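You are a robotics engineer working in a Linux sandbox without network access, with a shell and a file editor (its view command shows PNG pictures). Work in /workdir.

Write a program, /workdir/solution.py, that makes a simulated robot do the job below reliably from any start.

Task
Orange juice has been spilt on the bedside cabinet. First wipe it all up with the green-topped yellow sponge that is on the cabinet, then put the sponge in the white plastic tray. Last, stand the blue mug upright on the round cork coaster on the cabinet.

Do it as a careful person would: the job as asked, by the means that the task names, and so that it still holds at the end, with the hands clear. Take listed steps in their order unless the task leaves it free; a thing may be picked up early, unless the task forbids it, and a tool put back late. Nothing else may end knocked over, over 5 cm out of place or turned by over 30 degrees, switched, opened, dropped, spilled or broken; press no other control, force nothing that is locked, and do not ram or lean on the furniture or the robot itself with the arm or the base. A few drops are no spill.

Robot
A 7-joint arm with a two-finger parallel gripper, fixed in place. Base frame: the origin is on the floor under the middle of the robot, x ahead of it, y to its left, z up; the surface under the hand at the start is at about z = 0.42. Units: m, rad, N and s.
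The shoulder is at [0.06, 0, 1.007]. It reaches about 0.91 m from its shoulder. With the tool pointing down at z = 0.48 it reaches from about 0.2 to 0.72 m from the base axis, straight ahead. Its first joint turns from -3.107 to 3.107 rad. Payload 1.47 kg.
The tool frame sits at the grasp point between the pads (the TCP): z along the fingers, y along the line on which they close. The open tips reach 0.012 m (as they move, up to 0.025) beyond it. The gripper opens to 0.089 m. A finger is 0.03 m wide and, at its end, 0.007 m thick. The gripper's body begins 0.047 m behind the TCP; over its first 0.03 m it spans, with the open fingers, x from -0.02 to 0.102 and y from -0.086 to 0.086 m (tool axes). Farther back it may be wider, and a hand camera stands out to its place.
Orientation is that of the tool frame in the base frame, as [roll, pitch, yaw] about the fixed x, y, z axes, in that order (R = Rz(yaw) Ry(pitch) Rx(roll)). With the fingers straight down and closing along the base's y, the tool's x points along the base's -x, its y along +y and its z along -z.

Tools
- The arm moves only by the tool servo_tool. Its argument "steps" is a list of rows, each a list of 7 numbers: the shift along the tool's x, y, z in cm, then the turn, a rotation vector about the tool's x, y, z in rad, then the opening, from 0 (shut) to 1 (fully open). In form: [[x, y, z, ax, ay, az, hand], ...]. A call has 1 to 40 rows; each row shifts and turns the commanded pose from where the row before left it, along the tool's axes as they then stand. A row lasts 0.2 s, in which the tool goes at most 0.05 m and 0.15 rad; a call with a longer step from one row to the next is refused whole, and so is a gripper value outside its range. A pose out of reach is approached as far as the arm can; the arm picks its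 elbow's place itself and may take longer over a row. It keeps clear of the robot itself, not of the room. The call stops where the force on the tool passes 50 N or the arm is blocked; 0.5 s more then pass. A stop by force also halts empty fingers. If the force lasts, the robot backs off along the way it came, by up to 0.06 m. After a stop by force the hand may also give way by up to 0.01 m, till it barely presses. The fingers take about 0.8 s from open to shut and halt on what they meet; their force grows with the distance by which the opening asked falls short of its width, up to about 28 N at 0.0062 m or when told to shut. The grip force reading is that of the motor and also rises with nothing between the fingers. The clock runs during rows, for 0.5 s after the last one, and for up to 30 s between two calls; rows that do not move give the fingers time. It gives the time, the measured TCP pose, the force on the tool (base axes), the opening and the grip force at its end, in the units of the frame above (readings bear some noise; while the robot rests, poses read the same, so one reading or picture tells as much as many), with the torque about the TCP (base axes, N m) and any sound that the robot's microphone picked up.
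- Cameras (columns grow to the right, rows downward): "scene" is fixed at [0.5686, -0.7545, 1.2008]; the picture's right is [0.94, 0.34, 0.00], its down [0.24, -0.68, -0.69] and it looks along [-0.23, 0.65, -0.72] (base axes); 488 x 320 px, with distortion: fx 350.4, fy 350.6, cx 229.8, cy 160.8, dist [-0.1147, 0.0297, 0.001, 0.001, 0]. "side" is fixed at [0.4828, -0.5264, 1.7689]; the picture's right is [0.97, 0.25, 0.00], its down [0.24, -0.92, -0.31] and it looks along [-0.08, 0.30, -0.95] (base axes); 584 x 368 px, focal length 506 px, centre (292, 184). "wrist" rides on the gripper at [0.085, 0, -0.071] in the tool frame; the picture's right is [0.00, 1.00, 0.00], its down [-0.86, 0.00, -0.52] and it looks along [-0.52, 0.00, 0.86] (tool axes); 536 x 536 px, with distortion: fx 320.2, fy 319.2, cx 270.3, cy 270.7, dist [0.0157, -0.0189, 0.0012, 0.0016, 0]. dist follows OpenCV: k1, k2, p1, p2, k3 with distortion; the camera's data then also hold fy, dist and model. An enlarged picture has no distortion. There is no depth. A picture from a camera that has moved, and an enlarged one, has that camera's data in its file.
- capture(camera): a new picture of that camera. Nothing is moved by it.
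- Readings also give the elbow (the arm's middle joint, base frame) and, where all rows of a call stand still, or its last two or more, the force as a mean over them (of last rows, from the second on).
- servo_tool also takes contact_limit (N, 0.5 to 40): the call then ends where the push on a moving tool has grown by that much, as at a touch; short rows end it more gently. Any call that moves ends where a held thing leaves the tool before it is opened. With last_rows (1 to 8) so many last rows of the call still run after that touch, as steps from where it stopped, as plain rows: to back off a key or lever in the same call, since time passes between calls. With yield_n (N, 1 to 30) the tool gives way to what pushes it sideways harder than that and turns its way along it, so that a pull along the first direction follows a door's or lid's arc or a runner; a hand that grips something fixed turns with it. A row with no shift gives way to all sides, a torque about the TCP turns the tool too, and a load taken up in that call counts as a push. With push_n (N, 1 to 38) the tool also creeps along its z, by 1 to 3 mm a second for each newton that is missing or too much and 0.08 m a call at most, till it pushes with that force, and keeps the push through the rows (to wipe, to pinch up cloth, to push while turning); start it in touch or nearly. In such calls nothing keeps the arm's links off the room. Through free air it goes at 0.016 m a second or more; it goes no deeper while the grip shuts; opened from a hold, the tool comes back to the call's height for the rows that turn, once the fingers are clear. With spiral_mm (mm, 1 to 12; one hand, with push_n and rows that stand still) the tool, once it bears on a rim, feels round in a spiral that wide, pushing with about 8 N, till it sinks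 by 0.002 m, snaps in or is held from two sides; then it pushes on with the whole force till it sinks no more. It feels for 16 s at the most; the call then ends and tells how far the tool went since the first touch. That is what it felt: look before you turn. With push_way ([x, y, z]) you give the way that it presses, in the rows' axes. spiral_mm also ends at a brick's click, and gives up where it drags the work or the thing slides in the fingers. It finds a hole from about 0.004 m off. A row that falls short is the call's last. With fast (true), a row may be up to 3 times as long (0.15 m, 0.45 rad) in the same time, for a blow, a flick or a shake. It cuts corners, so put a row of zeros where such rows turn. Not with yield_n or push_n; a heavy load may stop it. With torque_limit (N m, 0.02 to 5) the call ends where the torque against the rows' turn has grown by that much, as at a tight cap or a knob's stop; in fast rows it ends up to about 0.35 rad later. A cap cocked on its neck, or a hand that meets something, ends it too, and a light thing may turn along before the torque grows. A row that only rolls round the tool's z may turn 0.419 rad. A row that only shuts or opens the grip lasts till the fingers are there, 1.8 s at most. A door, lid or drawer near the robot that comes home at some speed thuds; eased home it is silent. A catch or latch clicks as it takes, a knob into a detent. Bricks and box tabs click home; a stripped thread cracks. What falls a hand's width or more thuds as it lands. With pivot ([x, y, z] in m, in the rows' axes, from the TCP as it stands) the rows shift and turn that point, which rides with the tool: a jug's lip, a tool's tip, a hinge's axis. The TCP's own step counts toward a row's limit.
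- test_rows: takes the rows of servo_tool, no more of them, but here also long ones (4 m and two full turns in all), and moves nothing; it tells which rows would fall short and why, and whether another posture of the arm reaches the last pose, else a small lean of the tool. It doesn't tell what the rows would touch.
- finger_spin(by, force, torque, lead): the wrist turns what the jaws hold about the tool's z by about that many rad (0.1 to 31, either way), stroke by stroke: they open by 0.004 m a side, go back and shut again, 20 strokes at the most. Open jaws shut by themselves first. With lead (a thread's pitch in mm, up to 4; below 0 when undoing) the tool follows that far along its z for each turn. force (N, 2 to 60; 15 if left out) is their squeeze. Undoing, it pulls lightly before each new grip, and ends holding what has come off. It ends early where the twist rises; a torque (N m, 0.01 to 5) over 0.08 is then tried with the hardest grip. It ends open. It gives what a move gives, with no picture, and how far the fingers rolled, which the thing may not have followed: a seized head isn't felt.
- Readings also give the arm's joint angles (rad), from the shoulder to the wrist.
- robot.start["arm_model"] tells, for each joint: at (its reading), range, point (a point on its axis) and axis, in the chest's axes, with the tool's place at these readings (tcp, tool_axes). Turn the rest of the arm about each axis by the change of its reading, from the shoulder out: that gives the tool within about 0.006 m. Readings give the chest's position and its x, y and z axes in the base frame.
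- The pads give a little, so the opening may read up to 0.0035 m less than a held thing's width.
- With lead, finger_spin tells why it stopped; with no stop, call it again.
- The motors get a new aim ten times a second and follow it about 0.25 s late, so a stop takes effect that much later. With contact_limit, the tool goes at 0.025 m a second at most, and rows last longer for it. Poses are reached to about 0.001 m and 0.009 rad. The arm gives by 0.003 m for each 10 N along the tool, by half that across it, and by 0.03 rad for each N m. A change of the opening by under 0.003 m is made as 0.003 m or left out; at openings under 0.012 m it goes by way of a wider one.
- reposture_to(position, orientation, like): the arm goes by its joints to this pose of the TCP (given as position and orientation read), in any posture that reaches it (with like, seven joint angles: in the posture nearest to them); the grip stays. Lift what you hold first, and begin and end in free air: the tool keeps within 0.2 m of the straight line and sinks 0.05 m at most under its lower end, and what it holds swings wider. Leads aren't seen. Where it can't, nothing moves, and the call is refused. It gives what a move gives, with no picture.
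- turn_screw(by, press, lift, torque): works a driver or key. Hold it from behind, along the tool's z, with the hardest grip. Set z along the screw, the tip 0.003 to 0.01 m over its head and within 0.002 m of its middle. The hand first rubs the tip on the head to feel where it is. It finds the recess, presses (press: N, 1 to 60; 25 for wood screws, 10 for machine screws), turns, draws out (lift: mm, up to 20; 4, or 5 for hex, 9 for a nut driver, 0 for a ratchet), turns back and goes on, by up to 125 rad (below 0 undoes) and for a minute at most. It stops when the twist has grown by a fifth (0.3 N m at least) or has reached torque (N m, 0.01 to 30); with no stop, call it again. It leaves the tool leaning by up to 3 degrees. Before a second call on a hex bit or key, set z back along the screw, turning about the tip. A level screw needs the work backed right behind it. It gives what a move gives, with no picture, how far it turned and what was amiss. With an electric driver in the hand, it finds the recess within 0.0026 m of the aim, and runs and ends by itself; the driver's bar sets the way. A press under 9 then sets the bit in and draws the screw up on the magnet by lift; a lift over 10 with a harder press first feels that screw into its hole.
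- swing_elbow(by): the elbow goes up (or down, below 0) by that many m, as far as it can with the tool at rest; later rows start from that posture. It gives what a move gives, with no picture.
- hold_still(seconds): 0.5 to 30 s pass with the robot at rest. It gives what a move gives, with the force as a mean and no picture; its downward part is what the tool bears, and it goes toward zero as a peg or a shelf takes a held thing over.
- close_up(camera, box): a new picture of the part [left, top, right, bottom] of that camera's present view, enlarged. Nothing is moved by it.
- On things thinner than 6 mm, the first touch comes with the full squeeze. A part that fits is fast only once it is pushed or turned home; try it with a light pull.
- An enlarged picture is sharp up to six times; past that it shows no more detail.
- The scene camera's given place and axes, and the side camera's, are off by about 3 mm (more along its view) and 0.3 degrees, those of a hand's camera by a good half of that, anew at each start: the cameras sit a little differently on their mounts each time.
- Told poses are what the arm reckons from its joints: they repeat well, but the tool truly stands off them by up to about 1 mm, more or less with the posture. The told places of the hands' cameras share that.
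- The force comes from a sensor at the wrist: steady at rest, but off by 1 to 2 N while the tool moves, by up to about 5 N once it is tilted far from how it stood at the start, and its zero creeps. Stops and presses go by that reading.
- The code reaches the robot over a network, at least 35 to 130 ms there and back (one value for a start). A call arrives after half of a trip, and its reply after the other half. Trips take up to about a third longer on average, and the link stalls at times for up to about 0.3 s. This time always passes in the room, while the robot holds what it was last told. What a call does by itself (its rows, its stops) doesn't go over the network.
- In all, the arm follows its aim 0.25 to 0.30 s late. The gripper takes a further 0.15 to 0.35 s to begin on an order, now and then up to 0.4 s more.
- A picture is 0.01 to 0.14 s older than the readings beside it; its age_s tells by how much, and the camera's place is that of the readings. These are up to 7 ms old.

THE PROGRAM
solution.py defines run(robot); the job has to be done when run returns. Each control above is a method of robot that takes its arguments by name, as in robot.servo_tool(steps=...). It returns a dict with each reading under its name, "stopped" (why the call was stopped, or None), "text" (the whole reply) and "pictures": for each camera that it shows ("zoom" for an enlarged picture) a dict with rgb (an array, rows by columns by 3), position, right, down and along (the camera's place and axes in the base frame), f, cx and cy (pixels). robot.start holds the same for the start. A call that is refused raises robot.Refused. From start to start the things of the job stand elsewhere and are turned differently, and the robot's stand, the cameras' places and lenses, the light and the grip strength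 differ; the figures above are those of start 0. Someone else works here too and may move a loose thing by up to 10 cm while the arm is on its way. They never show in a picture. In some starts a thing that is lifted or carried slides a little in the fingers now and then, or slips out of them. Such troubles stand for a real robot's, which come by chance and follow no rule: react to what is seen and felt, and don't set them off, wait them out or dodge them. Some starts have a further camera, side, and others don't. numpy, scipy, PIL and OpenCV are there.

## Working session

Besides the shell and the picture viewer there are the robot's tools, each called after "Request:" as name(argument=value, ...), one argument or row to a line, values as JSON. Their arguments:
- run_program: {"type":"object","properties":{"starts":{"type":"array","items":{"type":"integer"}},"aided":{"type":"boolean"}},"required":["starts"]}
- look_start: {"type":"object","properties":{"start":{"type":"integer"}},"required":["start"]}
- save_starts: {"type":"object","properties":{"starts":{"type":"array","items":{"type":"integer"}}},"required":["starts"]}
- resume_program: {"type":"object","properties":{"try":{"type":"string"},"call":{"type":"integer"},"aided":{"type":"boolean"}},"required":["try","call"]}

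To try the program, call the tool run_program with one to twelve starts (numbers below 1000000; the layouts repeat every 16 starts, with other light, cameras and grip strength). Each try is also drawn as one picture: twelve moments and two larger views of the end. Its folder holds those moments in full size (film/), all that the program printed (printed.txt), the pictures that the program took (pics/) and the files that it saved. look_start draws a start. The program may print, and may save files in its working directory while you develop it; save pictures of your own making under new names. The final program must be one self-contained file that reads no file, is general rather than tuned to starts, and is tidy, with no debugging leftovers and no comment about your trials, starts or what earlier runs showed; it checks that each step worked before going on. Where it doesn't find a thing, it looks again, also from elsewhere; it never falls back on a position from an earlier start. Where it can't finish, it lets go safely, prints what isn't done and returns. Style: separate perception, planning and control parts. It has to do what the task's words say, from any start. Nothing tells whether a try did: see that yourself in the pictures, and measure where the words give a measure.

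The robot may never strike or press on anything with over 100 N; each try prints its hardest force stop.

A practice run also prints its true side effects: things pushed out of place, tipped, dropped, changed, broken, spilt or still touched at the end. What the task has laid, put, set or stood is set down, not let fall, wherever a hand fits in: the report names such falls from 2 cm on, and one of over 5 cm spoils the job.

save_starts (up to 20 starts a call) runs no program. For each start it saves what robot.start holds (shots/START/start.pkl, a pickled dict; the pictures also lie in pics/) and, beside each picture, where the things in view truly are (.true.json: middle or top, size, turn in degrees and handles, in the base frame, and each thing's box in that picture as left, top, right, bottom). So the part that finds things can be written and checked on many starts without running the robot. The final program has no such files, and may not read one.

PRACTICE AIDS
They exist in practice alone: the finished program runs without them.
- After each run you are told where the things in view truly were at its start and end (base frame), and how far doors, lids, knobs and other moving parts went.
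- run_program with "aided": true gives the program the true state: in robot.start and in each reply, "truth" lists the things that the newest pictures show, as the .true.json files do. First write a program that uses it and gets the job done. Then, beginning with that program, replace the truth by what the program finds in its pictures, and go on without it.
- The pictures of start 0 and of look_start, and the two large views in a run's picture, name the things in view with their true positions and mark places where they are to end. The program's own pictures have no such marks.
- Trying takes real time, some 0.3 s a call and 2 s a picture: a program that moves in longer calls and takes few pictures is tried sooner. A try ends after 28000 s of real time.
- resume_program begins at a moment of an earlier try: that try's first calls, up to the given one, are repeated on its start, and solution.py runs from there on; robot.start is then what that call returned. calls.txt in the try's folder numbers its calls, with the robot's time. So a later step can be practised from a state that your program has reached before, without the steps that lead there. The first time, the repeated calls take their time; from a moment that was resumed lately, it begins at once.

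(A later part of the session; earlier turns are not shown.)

```bash
cd /workdir; cat > dev/tr.py <<'E'
import pickle,json,numpy as np
for s in range(16):
    d=pickle.load(open(f'shots/{s}/start.pkl','rb'))
    T={}
    for c in ['scene','wrist','side']:
        for t in json.load(open(f'shots/{s}/pics/000_{c}.true.json'))['things']:
            if 'centre' in t or t['name'] not in T: T[t['name']]=t
    print(s,'tcp',d['position'],d['orientation'],'cam',d['pictures']['scene']['position'],d['chest position'], d['joint angles'])
    for k,t in T.items():
        if 'switch' in k and 'room' not in k and 'fan' not in k or 'plug' in k: continue
        if k=='sponge':
            c=np.array(t['corners']); e=c[1]-c[0]
            print('    sponge',t['centre'],round(np.degrees(np.arctan2(e[1],e[0]))),np.linalg.norm(e).round(3),t['top_z'])
        else: print('   ',k,{a:b for a,b in t.items() if a in('centre','top','size','yaw','top_z','foot_top_z')})
E
python3 dev/tr.py
```

```text
0 tcp [0.513, 0.1141, 0.7128] [3.141, 0.0, -3.14] cam [ 0.5686 -0.7545  1.2008] [0.0001, -0.0002, 1.007] [-0.389, 0.593, 0.593, 2.206, -0.674, 0.525, -2.417]
    sponge [0.53, 0.1, 0.436] 90 0.09 0.452
    white plastic tray {'centre': [0.5, -0.09, 0.45], 'size': [0.255, 0.303, 0.06], 'yaw': -90.0, 'foot_top_z': [0.42, 0.48]}
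    mug {'centre': [0.398, -0.405, 0.467], 'size': [0.116, 0.078, 0.095], 'yaw': 13.0, 'foot_top_z': [0.42, 0.515]}
    coaster {'centre': [0.635, 0.146, 0.423], 'size': [0.1, 0.1, 0.006], 'yaw': 97.0, 'foot_top_z': [0.42, 0.426]}
    room light switch {'centre': [0.687, 0.0, 0.553]}
    fan switch {'centre': [0.687, -0.102, 0.553]}
    checked cloth {'centre': [0.506, -0.096, 0.429], 'top_z': 0.448}
1 tcp [0.423, -0.104, 0.7255] [-3.141, 0.002, 3.141] cam [0.0767 0.3356 1.3554] [-0.0, -0.0001, 1.0068] [0.482, 0.351, -0.66, 2.548, 0.616, 0.374, 2.41]
    sponge [0.53, 0.1, 0.436] 90 0.09 0.452
    white plastic tray {'centre': [0.5, -0.09, 0.45], 'size': [0.255, 0.303, 0.06], 'yaw': -90.0, 'foot_top_z': [0.42, 0.48]}
    mug {'centre': [0.37, -0.398, 0.467], 'size': [0.116, 0.078, 0.095], 'yaw': -90.0, 'foot_top_z': [0.42, 0.515]}
    coaster {'top': [0.645, 0.239, 0.426], 'size': [0.08, 0.08], 'yaw': 8.0}
    checked cloth {'centre': [0.506, -0.096, 0.429], 'top_z': 0.448}
    fan switch {'centre': [0.687, -0.102, 0.553]}
    room light switch {'centre': [0.687, 0.0, 0.553]}
    coiled handset cord {'centre': [0.464, -0.297, 0.43], 'top_z': 0.454}
    telephone handset {'centre': [0.588, -0.313, 0.466], 'size': [0.048, 0.176, 0.042], 'yaw': -88.0, 'foot_top_z': [0.435, 0.497]}
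    telephone line cord {'centre': [0.655, -0.217, 0.435], 'top_z': 0.522}
    star key {'centre': [0.523, -0.363, 0.45]}
    seven key {'centre': [0.539, -0.362, 0.451]}
2 tcp [0.4121, 0.0383, 0.7565] [-3.141, 0.0, -3.142] cam [ 0.1427 -0.7484  1.2018] [0.0, -0.0, 1.007] [-1.344, 0.553, 1.321, 2.592, -0.991, 0.654, -2.325]
    sponge [0.48, 0.1, 0.436] 90 0.09 0.452
    white plastic tray {'centre': [0.45, -0.09, 0.45], 'size': [0.255, 0.303, 0.06], 'yaw': -90.0, 'foot_top_z': [0.42, 0.48]}
    mug {'centre': [0.32, -0.398, 0.467], 'size': [0.116, 0.078, 0.095], 'yaw': -90.0, 'foot_top_z': [0.42, 0.515]}
    coaster {'centre': [0.579, 0.163, 0.423], 'size': [0.1, 0.1, 0.006], 'yaw': 94.0, 'foot_top_z': [0.42, 0.426]}
    room light switch {'centre': [0.637, 0.0, 0.553]}
    fan switch {'centre': [0.637, -0.102, 0.553]}
    checked cloth {'centre': [0.456, -0.096, 0.429], 'top_z': 0.448}
3 tcp [0.1617, 0.3648, 0.7308] [-3.142, 0.0, 3.141] cam [ 0.9822 -0.1975  1.1108] [0.0001, 0.0001, 1.0068] [1.26, 0.244, 0.033, 2.58, -0.026, 0.318, -1.824]
    sponge [0.41, 0.552, 0.436] 135 0.091 0.452
    white plastic tray {'centre': [0.523, 0.396, 0.45], 'size': [0.255, 0.303, 0.06], 'yaw': -45.0, 'foot_top_z': [0.42, 0.48]}
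    mug {'centre': [0.674, 0.097, 0.467], 'size': [0.116, 0.078, 0.095], 'yaw': -55.0, 'foot_top_z': [0.42, 0.515]}
    coaster {'top': [0.34, 0.674, 0.426], 'size': [0.08, 0.08], 'yaw': 102.0}
4 tcp [0.4525, -0.2188, 0.7309] [-3.138, 0.0, -3.138] cam [0.082  0.571  1.1999] [-0.0, 0.0, 1.007] [-0.033, 0.442, -0.436, 2.307, 0.412, 0.463, 2.334]
    sponge [0.398, 0.1, 0.436] 174 0.09 0.452
    white plastic tray {'centre': [0.4, -0.09, 0.45], 'size': [0.255, 0.303, 0.06], 'yaw': -90.0, 'foot_top_z': [0.42, 0.48]}
    mug {'centre': [0.27, -0.398, 0.467], 'size': [0.116, 0.078, 0.095], 'yaw': -90.0, 'foot_top_z': [0.42, 0.515]}
    coaster {'top': [0.545, 0.232, 0.426], 'size': [0.08, 0.08], 'yaw': 129.0}
    fan switch {'centre': [0.587, -0.102, 0.553]}
    telephone handset {'centre': [0.488, -0.313, 0.466], 'size': [0.048, 0.176, 0.042], 'yaw': -88.0, 'foot_top_z': [0.435, 0.497]}
    one key {'centre': [0.47, -0.361, 0.455]}
    room light switch {'centre': [0.587, 0.0, 0.553]}
    four key {'centre': [0.454, -0.362, 0.453]}
    telephone line cord {'centre': [0.555, -0.217, 0.435], 'top_z': 0.522}
    seven key {'centre': [0.439, -0.362, 0.451]}
    star key {'centre': [0.423, -0.363, 0.45]}
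5 tcp [0.4332, 0.0811, 0.7149] [3.141, 0.0, 3.142] cam [0.3324 0.4788 1.2702] [-0.0, 0.0003, 1.007] [-0.539, 0.41, 0.641, 2.517, -0.712, 0.374, -2.405]
    sponge [0.43, 0.1, 0.436] 90 0.09 0.452
    white plastic tray {'centre': [0.4, -0.09, 0.45], 'size': [0.255, 0.303, 0.06], 'yaw': -90.0, 'foot_top_z': [0.42, 0.48]}
    mug {'centre': [0.277, -0.383, 0.467], 'size': [0.116, 0.078, 0.095], 'yaw': -9.0, 'foot_top_z': [0.42, 0.515]}
    coaster {'centre': [0.437, 0.221, 0.423], 'size': [0.1, 0.1, 0.006], 'yaw': -86.0, 'foot_top_z': [0.42, 0.426]}
    room light switch {'centre': [0.587, 0.0, 0.553]}
    fan switch {'centre': [0.587, -0.102, 0.553]}
    checked cloth {'centre': [0.406, -0.096, 0.429], 'top_z': 0.448}
    telephone line cord {'centre': [0.555, -0.217, 0.435], 'top_z': 0.522}
6 tcp [0.4108, -0.1605, 0.7519] [3.142, 0.0, 3.141] cam [-0.0428  0.5035  1.1843] [-0.0001, -0.0, 1.0071] [0.169, 0.227, -0.553, 2.55, 0.297, 0.415, 2.494]
    sponge [0.493, 0.102, 0.436] 101 0.061 0.452
    white plastic tray {'centre': [0.45, -0.09, 0.45], 'size': [0.255, 0.303, 0.06], 'yaw': -90.0, 'foot_top_z': [0.42, 0.48]}
    mug {'centre': [0.32, -0.398, 0.467], 'size': [0.116, 0.078, 0.095], 'yaw': -90.0, 'foot_top_z': [0.42, 0.515]}
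    coaster {'top': [0.538, 0.242, 0.426], 'size': [0.08, 0.08], 'yaw': 160.0}
    fan switch {'centre': [0.637, -0.102, 0.553]}
    checked cloth {'centre': [0.456, -0.096, 0.429], 'top_z': 0.448}
    room light switch {'centre': [0.637, 0.0, 0.553]}
    telephone handset {'centre': [0.538, -0.313, 0.466], 'size': [0.048, 0.176, 0.042], 'yaw': -88.0, 'foot_top_z': [0.435, 0.497]}
    coiled handset cord {'centre': [0.414, -0.297, 0.43], 'top_z': 0.454}
    star key {'centre': [0.473, -0.363, 0.45]}
    seven key {'centre': [0.489, -0.362, 0.451]}
    four key {'centre': [0.504, -0.362, 0.453]}
7 tcp [0.4774, 0.0334, 0.7749] [-3.141, 0.0, -3.141] cam [0.1123 0.4502 1.239 ] [0.0001, 0.0002, 1.0072] [-1.178, 0.623, 1.23, 2.37, -0.913, 0.77, -2.414]
    sponge [0.53, 0.1, 0.436] 90 0.09 0.452
    white plastic tray {'centre': [0.5, -0.09, 0.45], 'size': [0.255, 0.303, 0.06], 'yaw': -90.0, 'foot_top_z': [0.42, 0.48]}
    mug {'centre': [0.362, -0.408, 0.467], 'size': [0.116, 0.078, 0.095], 'yaw': -164.0, 'foot_top_z': [0.42, 0.515]}
    coaster {'centre': [0.541, 0.218, 0.423], 'size': [0.1, 0.1, 0.006], 'yaw': 86.0, 'foot_top_z': [0.42, 0.426]}
    room light switch {'centre': [0.687, 0.0, 0.553]}
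    fan switch {'centre': [0.687, -0.102, 0.553]}
    checked cloth {'centre': [0.506, -0.096, 0.429], 'top_z': 0.448}
8 tcp [0.4245, 0.1847, 0.7671] [-3.141, 0.0, 3.142] cam [ 0.4118 -0.6     1.3391] [0.0001, -0.0, 1.0069] [-0.127, 0.236, 0.569, 2.47, -0.272, 0.487, -2.471]
    sponge [0.581, 0.119, 0.436] 110 0.059 0.452
    white plastic tray {'centre': [0.5, -0.09, 0.45], 'size': [0.255, 0.303, 0.06], 'yaw': -90.0, 'foot_top_z': [0.42, 0.48]}
    mug {'centre': [0.396, -0.408, 0.467], 'size': [0.116, 0.078, 0.095], 'yaw': 167.0, 'foot_top_z': [0.42, 0.515]}
    coaster {'centre': [0.562, 0.236, 0.423], 'size': [0.1, 0.1, 0.006], 'yaw': -89.0, 'foot_top_z': [0.42, 0.426]}
    room light switch {'centre': [0.687, 0.0, 0.553]}
    fan switch {'centre': [0.687, -0.102, 0.553]}
    checked cloth {'centre': [0.506, -0.096, 0.429], 'top_z': 0.448}
9 tcp [0.4283, 0.3112, 0.7293] [-3.14, 0.0, -3.141] cam [ 0.2348 -0.6984  1.2156] [-0.0, 0.0001, 1.007] [0.559, 0.476, 0.134, 2.189, -0.134, 0.485, -2.342]
    sponge [0.43, 0.1, 0.436] 90 0.09 0.452
    white plastic tray {'centre': [0.4, -0.09, 0.45], 'size': [0.255, 0.303, 0.06], 'yaw': -90.0, 'foot_top_z': [0.42, 0.48]}
    mug {'centre': [0.27, -0.398, 0.467], 'size': [0.116, 0.078, 0.095], 'yaw': -90.0, 'foot_top_z': [0.42, 0.515]}
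    coaster {'centre': [0.545, 0.11, 0.423], 'size': [0.1, 0.1, 0.006], 'yaw': -1.0, 'foot_top_z': [0.42, 0.426]}
    room light switch {'centre': [0.587, 0.0, 0.553]}
10 tcp [0.2478, 0.2575, 0.7532] [-3.142, 0.0, -3.142] cam [0.4001 0.5618 1.1747] [0.0, -0.0001, 1.007] [0.932, 0.021, 0.01, 2.793, 0.0, 0.328, -2.199]
    sponge [0.528, 0.099, 0.436] 174 0.09 0.452
    white plastic tray {'centre': [0.45, -0.09, 0.45], 'size': [0.255, 0.303, 0.06], 'yaw': -90.0, 'foot_top_z': [0.42, 0.48]}
    mug {'centre': [0.309, -0.424, 0.467], 'size': [0.116, 0.078, 0.095], 'yaw': -1.0, 'foot_top_z': [0.42, 0.515]}
    coaster {'centre': [0.509, 0.209, 0.423], 'size': [0.1, 0.1, 0.006], 'yaw': 0.0, 'foot_top_z': [0.42, 0.426]}
11 tcp [0.4904, -0.1382, 0.7401] [3.142, 0.0, 3.141] cam [0.0175 0.5046 1.1523] [-0.0001, 0.0, 1.007] [0.344, 0.468, -0.618, 2.288, 0.543, 0.529, 2.44]
    sponge [0.48, 0.1, 0.436] 90 0.09 0.452
    white plastic tray {'centre': [0.45, -0.09, 0.45], 'size': [0.255, 0.303, 0.06], 'yaw': -90.0, 'foot_top_z': [0.42, 0.48]}
    mug {'centre': [0.385, -0.4, 0.467], 'size': [0.116, 0.078, 0.095], 'yaw': -85.0, 'foot_top_z': [0.42, 0.515]}
    coaster {'top': [0.593, 0.194, 0.426], 'size': [0.08, 0.08], 'yaw': 11.0}
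    fan switch {'centre': [0.637, -0.102, 0.553]}
    room light switch {'centre': [0.637, 0.0, 0.553]}
    checked cloth {'centre': [0.456, -0.096, 0.429], 'top_z': 0.448}
    telephone handset {'centre': [0.538, -0.313, 0.466], 'size': [0.048, 0.176, 0.042], 'yaw': -88.0, 'foot_top_z': [0.435, 0.497]}
    telephone line cord {'centre': [0.605, -0.217, 0.435], 'top_z': 0.522}
    coiled handset cord {'centre': [0.414, -0.297, 0.43], 'top_z': 0.454}
    one key {'centre': [0.52, -0.361, 0.455]}
    four key {'centre': [0.504, -0.362, 0.453]}
12 tcp [0.3396, -0.2285, 0.6972] [3.142, 0.0, 3.141] cam [0.5376 0.5596 1.1942] [-0.0002, 0.0003, 1.007] [-0.506, 0.339, -0.131, 2.618, 0.23, 0.192, 2.286]
    sponge [0.505, 0.148, 0.436] 89 0.09 0.452
    white plastic tray {'centre': [0.5, -0.09, 0.45], 'size': [0.255, 0.303, 0.06], 'yaw': -90.0, 'foot_top_z': [0.42, 0.48]}
    mug {'centre': [0.355, -0.411, 0.467], 'size': [0.116, 0.078, 0.095], 'yaw': 176.0, 'foot_top_z': [0.42, 0.515]}
    coaster {'top': [0.63, 0.195, 0.426], 'size': [0.08, 0.08], 'yaw': 128.0}
    coiled handset cord {'centre': [0.464, -0.297, 0.43], 'top_z': 0.454}
    star key {'centre': [0.523, -0.363, 0.45]}
    checked cloth {'centre': [0.506, -0.096, 0.429], 'top_z': 0.448}
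    seven key {'centre': [0.539, -0.362, 0.451]}
    zero key {'centre': [0.524, -0.381, 0.45]}
    telephone handset {'centre': [0.588, -0.313, 0.466], 'size': [0.048, 0.176, 0.042], 'yaw': -88.0, 'foot_top_z': [0.435, 0.497]}
    eight key {'centre': [0.539, -0.38, 0.451]}
    four key {'centre': [0.554, -0.362, 0.453]}
    hash key {'centre': [0.524, -0.398, 0.45]}
    five key {'centre': [0.555, -0.38, 0.453]}
    nine key {'centre': [0.54, -0.398, 0.451]}
    one key {'centre': [0.57, -0.361, 0.455]}
13 tcp [0.4484, -0.1149, 0.7781] [3.14, 0.002, 3.14] cam [ 0.3036 -0.8431  1.1313] [-0.0, 0.0, 1.0072] [0.796, 0.325, -1.037, 2.463, 0.534, 0.574, 2.464]
    sponge [0.536, 0.103, 0.436] 97 0.059 0.452
    white plastic tray {'centre': [0.45, -0.09, 0.45], 'size': [0.255, 0.303, 0.06], 'yaw': -90.0, 'foot_top_z': [0.42, 0.48]}
    mug {'centre': [0.323, -0.398, 0.467], 'size': [0.116, 0.078, 0.095], 'yaw': 102.0, 'foot_top_z': [0.42, 0.515]}
    coaster {'top': [0.586, 0.226, 0.426], 'size': [0.08, 0.08], 'yaw': 180.0}
    fan switch {'centre': [0.637, -0.102, 0.553]}
    room light switch {'centre': [0.637, 0.0, 0.553]}
    checked cloth {'centre': [0.456, -0.096, 0.429], 'top_z': 0.448}
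    telephone handset {'centre': [0.538, -0.313, 0.466], 'size': [0.048, 0.176, 0.042], 'yaw': -88.0, 'foot_top_z': [0.435, 0.497]}
    telephone line cord {'centre': [0.605, -0.217, 0.435], 'top_z': 0.522}
    coiled handset cord {'centre': [0.414, -0.297, 0.43], 'top_z': 0.454}
    seven key {'centre': [0.489, -0.362, 0.451]}
    four key {'centre': [0.504, -0.362, 0.453]}
14 tcp [0.4237, -0.1227, 0.6985] [3.141, 0.0, -3.141] cam [0.1386 0.4538 1.2864] [-0.0, -0.0, 1.007] [0.176, 0.415, -0.4, 2.513, 0.59, 0.288, 2.377]
    sponge [0.48, 0.1, 0.436] 90 0.09 0.452
    white plastic tray {'centre': [0.45, -0.09, 0.45], 'size': [0.255, 0.303, 0.06], 'yaw': -90.0, 'foot_top_z': [0.42, 0.48]}
    mug {'centre': [0.32, -0.398, 0.467], 'size': [0.116, 0.078, 0.095], 'yaw': -90.0, 'foot_top_z': [0.42, 0.515]}
    coaster {'top': [0.482, 0.234, 0.426], 'size': [0.08, 0.08], 'yaw': -38.0}
    fan switch {'centre': [0.637, -0.102, 0.553]}
    checked cloth {'centre': [0.456, -0.096, 0.429], 'top_z': 0.448}
    room light switch {'centre': [0.637, 0.0, 0.553]}
    coiled handset cord {'centre': [0.414, -0.297, 0.43], 'top_z': 0.454}
    telephone handset {'centre': [0.538, -0.313, 0.466], 'size': [0.048, 0.176, 0.042], 'yaw': -88.0, 'foot_top_z': [0.435, 0.497]}
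    telephone line cord {'centre': [0.605, -0.217, 0.435], 'top_z': 0.522}
    star key {'centre': [0.473, -0.363, 0.45]}
    seven key {'centre': [0.489, -0.362, 0.451]}
15 tcp [0.4603, -0.0157, 0.7118] [3.14, 0.002, 3.14] cam [-0.0891 -0.4875  1.2513] [-0.0, -0.0, 1.007] [0.805, 0.51, -0.733, 2.435, 0.845, 0.452, 2.489]
    sponge [0.467, 0.093, 0.436] 177 0.091 0.452
    white plastic tray {'centre': [0.45, -0.09, 0.45], 'size': [0.255, 0.303, 0.06], 'yaw': -90.0, 'foot_top_z': [0.42, 0.48]}
    mug {'centre': [0.346, -0.396, 0.467], 'size': [0.116, 0.078, 0.095], 'yaw': 17.0, 'foot_top_z': [0.42, 0.515]}
    coaster {'centre': [0.475, 0.206, 0.423], 'size': [0.1, 0.1, 0.006], 'yaw': 166.0, 'foot_top_z': [0.42, 0.426]}
    room light switch {'centre': [0.637, 0.0, 0.553]}
    fan switch {'centre': [0.637, -0.102, 0.553]}
    checked cloth {'centre': [0.456, -0.096, 0.429], 'top_z': 0.448}
    telephone line cord {'centre': [0.605, -0.217, 0.435], 'top_z': 0.522}
    telephone handset {'centre': [0.538, -0.313, 0.466], 'size': [0.048, 0.176, 0.042], 'yaw': -88.0, 'foot_top_z': [0.435, 0.497]}
    coiled handset cord {'centre': [0.414, -0.297, 0.43], 'top_z': 0.454}
    upper bedside drawer {'centre': [0.416, 0.015, 0.285]}
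```

View /workdir/dev/m_side.png

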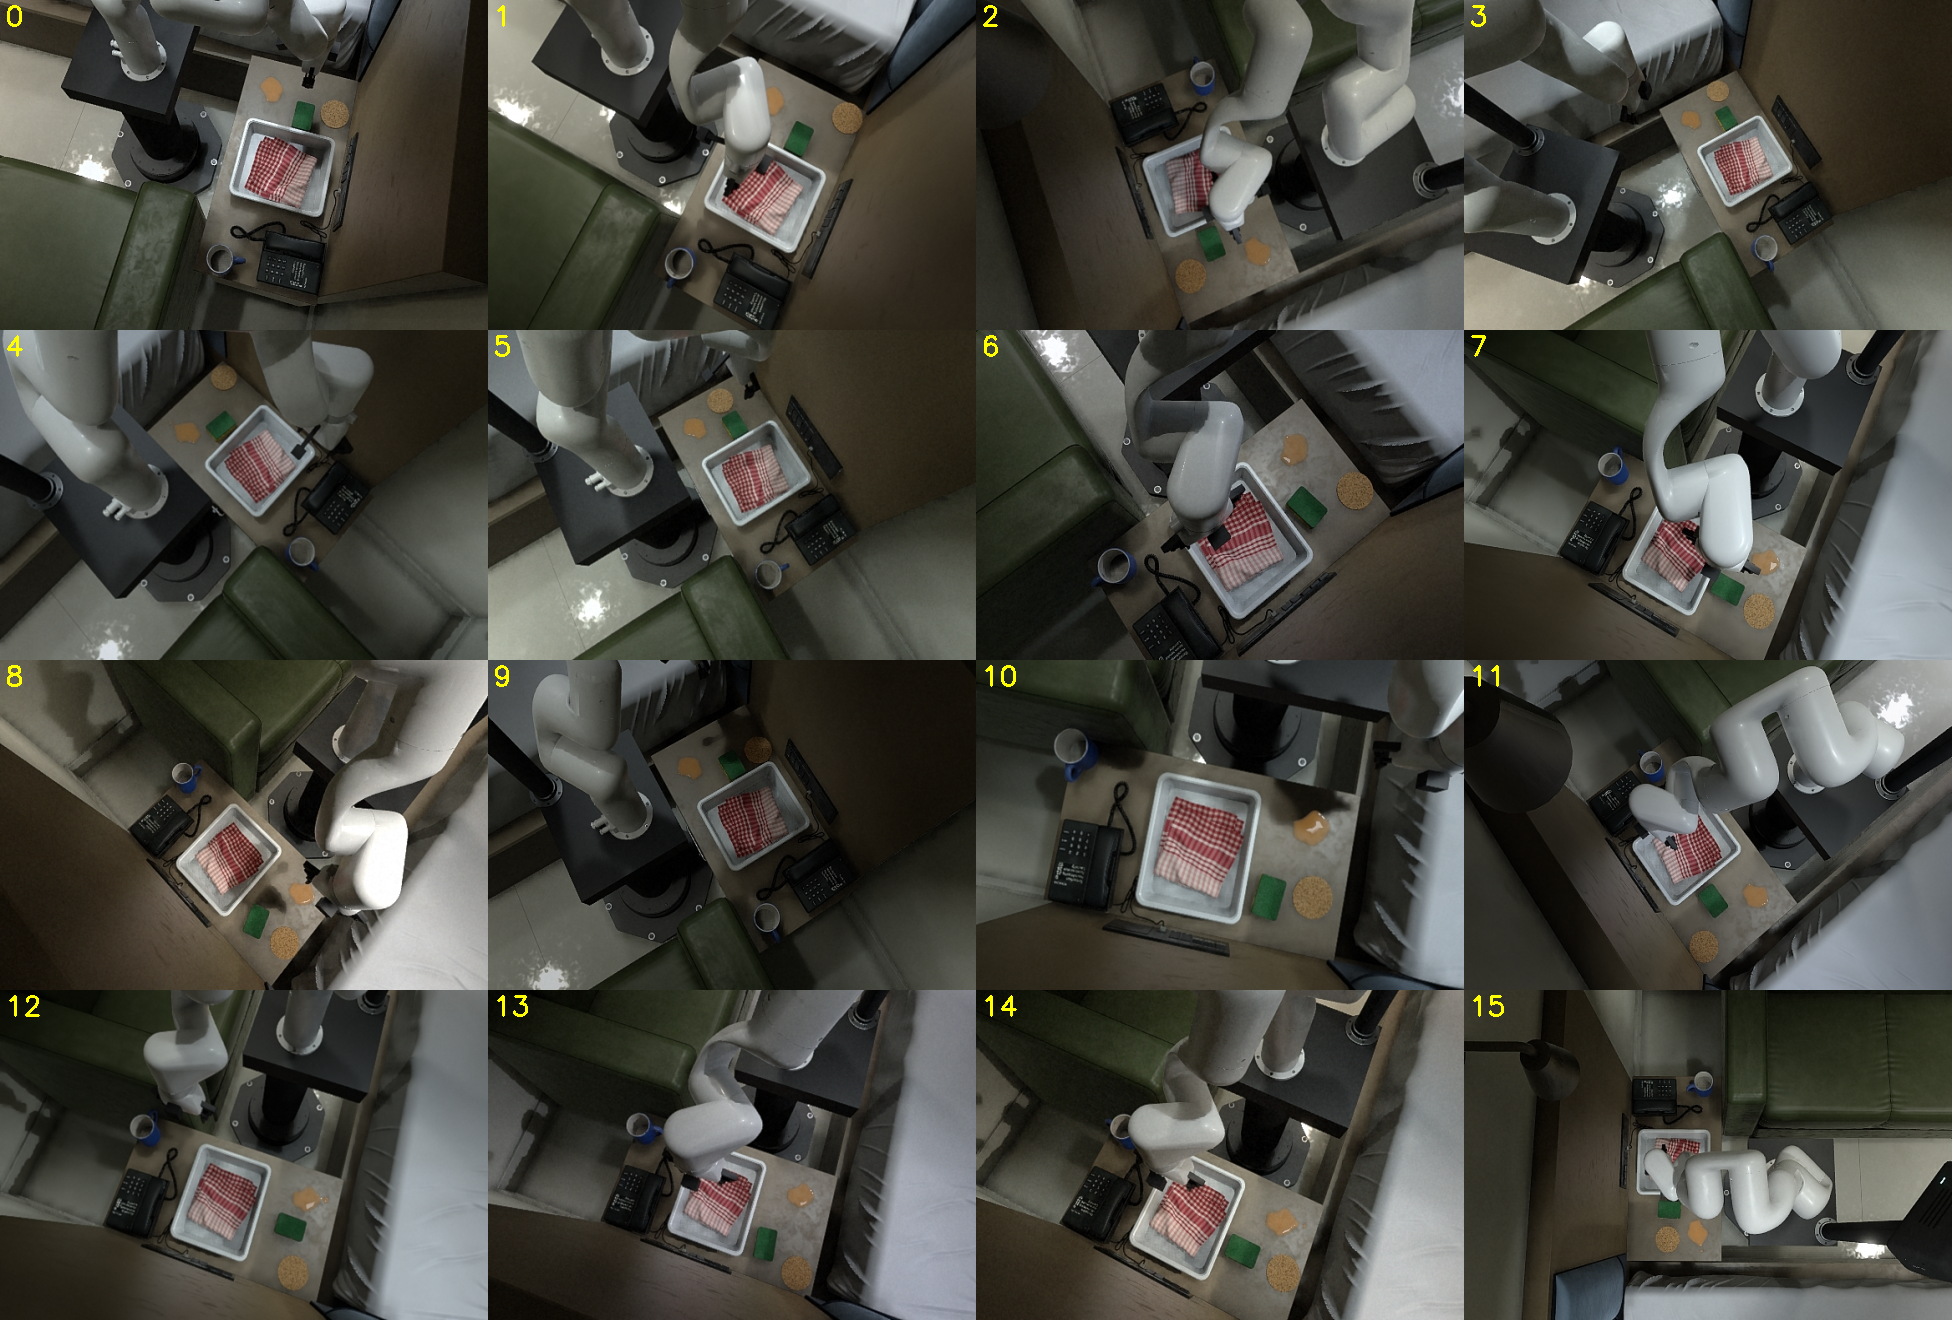

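```bash
cd /workdir; cat > dev/base.py <<'E'
import numpy as np, cv2, math, pickle, os
from scipy.spatial.transform import Rotation as Rot
def Rof(r): return Rot.from_euler('xyz', r['orientation']).as_matrix()
def down(psi, lean=0.0):
    x=np.array([math.cos(psi),math.sin(psi),0]); z=np.array([0,0,-1.]); y=np.cross(z,x)
    return np.column_stack([x,y,z])@Rot.from_rotvec([0,lean,0]).as_matrix()
class A:
    def __init__(s,robot):
        s.robot=robot; s.r=robot.start; s.hand=min(1,s.r['opening']/0.0887)
    @property
    def p(s): return np.array(s.r['position'])
    @property
    def R(s): return Rof(s.r)
    def rows(s,wps,step=0.04,turn=0.14,hand=None):
        if hand is not None: s.hand=hand
        p,R=s.p,s.R; rows=[]
        for q,Q in wps:
            q=np.array(q,float); Q=R if Q is None else Q
            rv=Rot.from_matrix(R.T@Q).as_rotvec()
            n=max(1,math.ceil(np.linalg.norm(q-p)/step),math.ceil(np.linalg.norm(rv)/turn))
            d=(q-p)/n; dR=Rot.from_rotvec(rv/n).as_matrix()
            for i in range(n):
                rows.append([*(R.T@d*100),*(rv/n),s.hand]); R=R@dR
            p=q
        return [[float(v) for v in r] for r in rows]
    def go(s,*wps,step=0.04,turn=0.14,hand=None,tag='',**k):
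        rows=s.rows(wps,step,turn,hand)
        for i in range(0,len(rows),40):
            s.r=s.robot.servo_tool(steps=rows[i:i+40],**k)
            s.show(tag)
            if s.r['stopped']: break
        return s.r
    def grip(s,w,n=1,tag='grip'):
        s.hand=w/0.0887
        s.r=s.robot.servo_tool(steps=[[0,0,0,0,0,0,s.hand]]*n); s.show(tag)
    def show(s,tag):
        r=s.r
        print(tag,'t',r['time'],r['position'],r['orientation'],'F',r['ft_force'],'T',r['torque'],'op',r['opening'],r['grasp_force'],'J',r['joint angles'],'el',r['elbow'],r['stopped'],list(r['pictures']))
def truth(r,name):
    out=None
    for t in r['truth']:
        if t['name']==name and ('centre' in t or out is None): out=t
    return out
E
cat dev/base.py > solution.py; cat >> solution.py <<'E'
def run(robot):
    a=A(robot)
    print(os.getcwd(), type(robot.start['truth']), [m for m in dir(robot) if not m.startswith('_')])
    a.go(([0.50,0.17,0.72],down(math.pi)))
    print(a.r['text']); print(a.r.keys())
    r=robot.capture(camera='wrist'); print(r['text'], r.keys())
    a.go(([0.50,0.17,0.72],down(math.pi,0.5)))
    robot.capture(camera='wrist')
    a.go(([0.45,0.17,0.72],down(math.pi,-0.5)))
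    robot.capture(camera='wrist')
    a.go(([0.45,0.17,0.72],down(math.pi/2)))
    robot.capture(camera='wrist')
    robot.close_up(camera='scene',box=[250,0,400,150])
    a.go(([0.45,0.17,0.72],down(0)))
    robot.capture(camera='wrist')
    a.go(([0.45,-0.1,0.72],down(0)))
    robot.capture(camera='wrist')
    robot.close_up(camera='scene',box=[200,0,400,200])
    a.go(([0.40,-0.4,0.72],down(0)))
    robot.capture(camera='wrist')
    a.go(([0.40,-0.4,0.62],down(0)))
    r=robot.capture(camera='wrist')
    r=robot.close_up(camera='wrist',box=[150,150,400,400]); print({k:(v if k!='rgb' else v.shape) for k,v in r['pictures']['zoom'].items()})
    robot.capture(camera='scene')
E
```

```text
(no output)
```

Request:
run_program(
  starts=[0],
  aided=true,
)

```text
start 0: the program ran to its end; ended at 17 s after 20 calls; force stops 0; side effects: sponge was laid on the spill, not wiped over it; picture: runs/002_start0/film.png
truly, at the start (base frame, m): sponge middle [0.53, 0.1, 0.436]; white plastic tray middle [0.5, -0.09, 0.45], turned -90.0 degrees; mug middle [0.398, -0.405, 0.467], turned 13.0 degrees; coaster top [0.635, 0.146, 0.426], turned 97.0 degrees; room light switch middle [0.687, 0.0, 0.553], turned to 7.0 degrees (shut -7.0, open 7.0); sofa light switch middle [0.687, -0.025, 0.553], turned to 7.0 degrees (shut -7.0, open 7.0); bed light switch middle [0.687, -0.051, 0.553], turned to 7.0 degrees (shut -7.0, open 7.0); reading light switch middle [0.687, -0.076, 0.553], turned to -7.0 degrees (shut -7.0, open 7.0); coaster middle [0.635, 0.146, 0.423], turned 97.0 degrees; fan switch middle [0.687, -0.102, 0.553], turned to -7.0 degrees (shut -7.0, open 7.0); checked cloth middle [0.506, -0.096, 0.429], its own corners [[0.418, 0.008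, 0.427], [0.409, -0.011, 0.429], [0.461, 0.008, 0.426], [0.453, 0.014, 0.432]], 26% lying open; telephone line plug middle [0.686, -0.134, 0.523], turned -90.0 degrees
truly, at the end (base frame, m): sponge middle [0.53, 0.1, 0.436]; white plastic tray middle [0.5, -0.09, 0.45], turned -90.0 degrees; mug middle [0.398, -0.405, 0.467], turned 13.0 degrees; coaster top [0.635, 0.146, 0.426], turned 97.0 degrees; hash key middle [0.524, -0.398, 0.45], slid to -0.0 (shut 0.0, open 0.002); zero key middle [0.524, -0.381, 0.45], slid to -0.0 (shut 0.0, open 0.002); star key middle [0.523, -0.363, 0.45], slid to -0.0 (shut 0.0, open 0.002); redial key middle [0.528, -0.419, 0.45], slid to -0.0 (shut 0.0, open 0.002); nine key middle [0.54, -0.398, 0.451], slid to -0.0 (shut 0.0, open 0.002); eight key middle [0.539, -0.38, 0.451], slid to -0.0 (shut 0.0, open 0.002); mute key middle [0.548, -0.418, 0.452], slid to -0.0 (shut 0.0, open 0.002); coiled handset cord middle [0.464, -0.297, 0.43]; six key middle [0.556, -0.397, 0.453], slid to -0.0 (shut 0.0, open 0.002); five key middle [0.555, -0.38, 0.453], slid to -0.0 (shut 0.0, open 0.002); four key middle [0.554, -0.362, 0.453], slid to -0.0 (shut 0.0, open 0.002); flash key middle [0.568, -0.417, 0.455], slid to -0.0 (shut 0.0, open 0.002)
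truly, parts that move: room light switch turns from -7 (shut) to 7 (open) degrees: 7 at the start, 7 to 7 on the way, 7 at the end; sofa light switch turns from -7 (shut) to 7 (open) degrees: 7 at the start, 7 to 7 on the way, 7 at the end; bed light switch turns from -7 (shut) to 7 (open) degrees: 7 at the start, 7 to 7 on the way, 7 at the end; reading light switch turns from -7 (shut) to 7 (open) degrees: -7 at the start, -7 to -7 on the way, -7 at the end; fan switch turns from -7 (shut) to 7 (open) degrees: -7 at the start, -7 to -7 on the way, -7 at the end; star key slides from 0 (shut) to 2 (open) mm: -0 at the start, -0 to -0 on the way, -0 at the end; four key slides from 0 (shut) to 2 (open) mm: -0 at the start, -0 to -0 on the way, -0 at the end; one key slides from 0 (shut) to 2 (open) mm: -0 at the start, -0 to -0 on the way, -0 at the end
0.01] op 0.0887 0.0 J [-0.283, 0.59, 0.618, 2.192, -0.665, 0.552, -2.302] el [0.2591, -0.0259, 1.2269] None []
time: 1.1
position: [0.5001, 0.1704, 0.7203]
orientation: [3.141, 0.0, -3.14]
ft_force: [0.2, 0.1, 0.0]
torque: [-0.02, 0.03, -0.01]
opening: 0.0887
grasp_force: 0.0
joint angles: [-0.283, 0.59, 0.618, 2.192, -0.665, 0.552, -2.302]
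elbow: [0.2591, -0.0259, 1.2269]
joints allow a turn about the tool's z of: [6.283, -1.047]
chest position: [0.0001, -0.0002, 1.007]
chest axes: [[1.0, 0.0001, 0.0], [-0.0001, 1.0, 0.0], [0.0, 0.0, 1.0]]
dict_keys(['stopped', 'text', 'time', 'position', 'orientation', 'ft_force', 'torque', 'opening', 'grasp_force', 'joint angles', 'elbow', "joints allow a turn about the tool's z of", 'chest position', 'chest axes', 'truth', 'pictures'])
taken dict_keys(['stopped', 'text', 'taken', 'truth', 'pictures'])
 t 2.6 [0.5004, 0.1694, 0.7201] [3.138, -0.497, 3.14] F [0.0, 0.1, 0.3] T [-0.02, -0.02, 0.0] op 0.0887 0.0 J [-0.264, 0.899, 0.682, 1.691, -0.377, 1.22, -2.576] el [0.3151, -0.0339, 1.158] None []
 t 5.0 [0.4496, 0.1702, 0.7201] [-3.14, 0.498, -3.138] F [0.5, 0.2, -0.3] T [-0.03, 0.03, -0.02] op 0.0887 0.1 J [0.166, 0.379, 0.194, 2.431, -2.114, 0.265, -0.742] el [0.2121, 0.0359, 1.26] None []
 t 8.0 [0.45, 0.1705, 0.7199] [3.141, 0.002, 1.569] F [-0.2, -0.2, 0.0] T [0.03, -0.03, 0.0] op 0.0887 0.1 J [-0.075, 0.424, 0.433, 2.388, -0.457, 0.403, -0.822] el [0.225, 0.0098, 1.254] None []
 t 11.1 [0.4493, 0.171, 0.7193] [-3.14, 0.004, 0.0] F [0.0, -0.1, -0.2] T [0.01, -0.01, 0.0] op 0.0887 0.0 J [0.264, 0.382, 0.131, 2.403, -0.129, 0.365, 0.506] el [0.2101, 0.0481, 1.259] None []
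 t 13.1 [0.4496, -0.1006, 0.7202] [-3.138, 0.001, 0.001] F [-0.1, -0.1, -0.2] T [0.02, -0.02, 0.0] op 0.0887 0.2 J [-0.321, 0.33, 0.058, 2.489, -0.051, 0.326, -0.218] el [0.1978, -0.0429, 1.2671] None []
 t 15.5 [0.4009, -0.3991, 0.7207] [3.14, -0.007, 0.0] F [0.3, -0.3, -0.2] T [0.05, 0.02, 0.01] op 0.0887 0.0 J [-0.89, 0.586, 0.024, 2.019, -0.017, 0.529, -0.855] el [0.1913, -0.159, 1.2223] None []
 t 16.9 [0.3982, -0.4002, 0.6198] [3.136, 0.005, -0.002] F [0.1, -0.1, -0.2] T [0.02, 0.02, 0.0] op 0.0887 0.0 J [-0.874, 0.853, 0.005, 1.93, -0.03, 0.358, -0.841] el [0.2239, -0.196, 1.1598] None []
{'position': array([ 0.4827, -0.3995,  0.6901]), 'right': array([-0.0032, -1.    ,  0.003 ]), 'down': array([-0.8533,  0.0043,  0.5214]), 'along': array([-0.5214, -0.0009, -0.8533]), 'f': 685.6, 'cx': 258.5, 'cy': 259.2, 'age_s': 0.08, 'rgb': (536, 536, 3)}
```

```bash
cd /workdir; ls -R runs/002_start0 | head -60; head -5 runs/002_start0/printed.txt; cat runs/002_start0/calls.txt
cat > dev/sheet.py <<'E'
import sys,cv2,numpy as np,glob
out=sys.argv[1]; cols=int(sys.argv[2]); w=int(sys.argv[3]); fs=sys.argv[4:]
ims=[]
for f in fs:
    im=cv2.imread(f); s=w/max(im.shape[:2]); im=cv2.resize(im,None,fx=s,fy=s,interpolation=cv2.INTER_AREA if s<1 else cv2.INTER_CUBIC)
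    ims.append((f,im))
H=max(i.shape[0] for _,i in ims); tiles=[]
for f,im in ims:
    c=np.zeros((H,w,3),np.uint8); c[:im.shape[0],:im.shape[1]]=im[:H,:w]
    cv2.putText(c,'/'.join(f.replace('pics/','').replace('.png','').split('/')[-2:]),(4,16),0,0.5,(0,255,255),1); tiles.append(c)
while len(tiles)%cols: tiles.append(np.zeros((H,w,3),np.uint8))
cv2.imwrite(out,np.vstack([np.hstack(tiles[i:i+cols]) for i in range(0,len(tiles),cols)]))
E
python3 dev/sheet.py dev/o.png 4 480 $(ls runs/002_start0/pics/*.png | grep -v 000_)
```

```text
runs/002_start0:
calls.txt
film
film.png
pics
printed.txt
solution.py

runs/002_start0/film:
00_0s.png
01_0s.png
02_5s.png
03_5s.png
04_11s.png
05_11s.png
06_17s.png
07_17s.png
08_17s.png
09_17s.png
10_17s.png
11_17s.png

runs/002_start0/pics:
000_scene.json
000_scene.png
000_side.json
000_side.png
000_wrist.json
000_wrist.png
002_wrist.json
002_wrist.png
004_wrist.json
004_wrist.png
006_wrist.json
006_wrist.png
009_wrist.json
009_wrist.png
010_zoom.json
010_zoom.png
013_wrist.json
013_wrist.png
015_wrist.json
015_wrist.png
016_zoom.json
016_zoom.png
018_wrist.json
018_wrist.png
021_wrist.json
021_wrist.png
022_zoom.json
022_zoom.png
023_scene.json
023_scene.png
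/workdir/runs/002_start0 <class 'list'> ['Refused', 'start']
 t 1.1 [0.5001, 0.1704, 0.7203] [3.141, 0.0, -3.14] F [0.2, 0.1, 0.0] T [-0.02, 0.03, -0.01] op 0.0887 0.0 J [-0.283, 0.59, 0.618, 2.192, -0.665, 0.552, -2.302] el [0.2591, -0.0259, 1.2269] None []
time: 1.1
position: [0.5001, 0.1704, 0.7203]
orientation: [3.141, 0.0, -3.14]
1 1.1 s servo_tool
2 1.2 s capture
3 2.6 s servo_tool
4 2.6 s capture
5 5.0 s servo_tool
6 5.0 s capture
7 8.0 s servo_tool
8 8.1 s capture
9 8.1 s close_up
10 11.1 s servo_tool
11 11.2 s capture
12 13.1 s servo_tool
13 13.2 s capture
14 13.3 s close_up
15 15.5 s servo_tool
16 15.5 s capture
17 16.9 s servo_tool
18 16.9 s capture
19 17.0 s close_up
20 17.1 s capture
```

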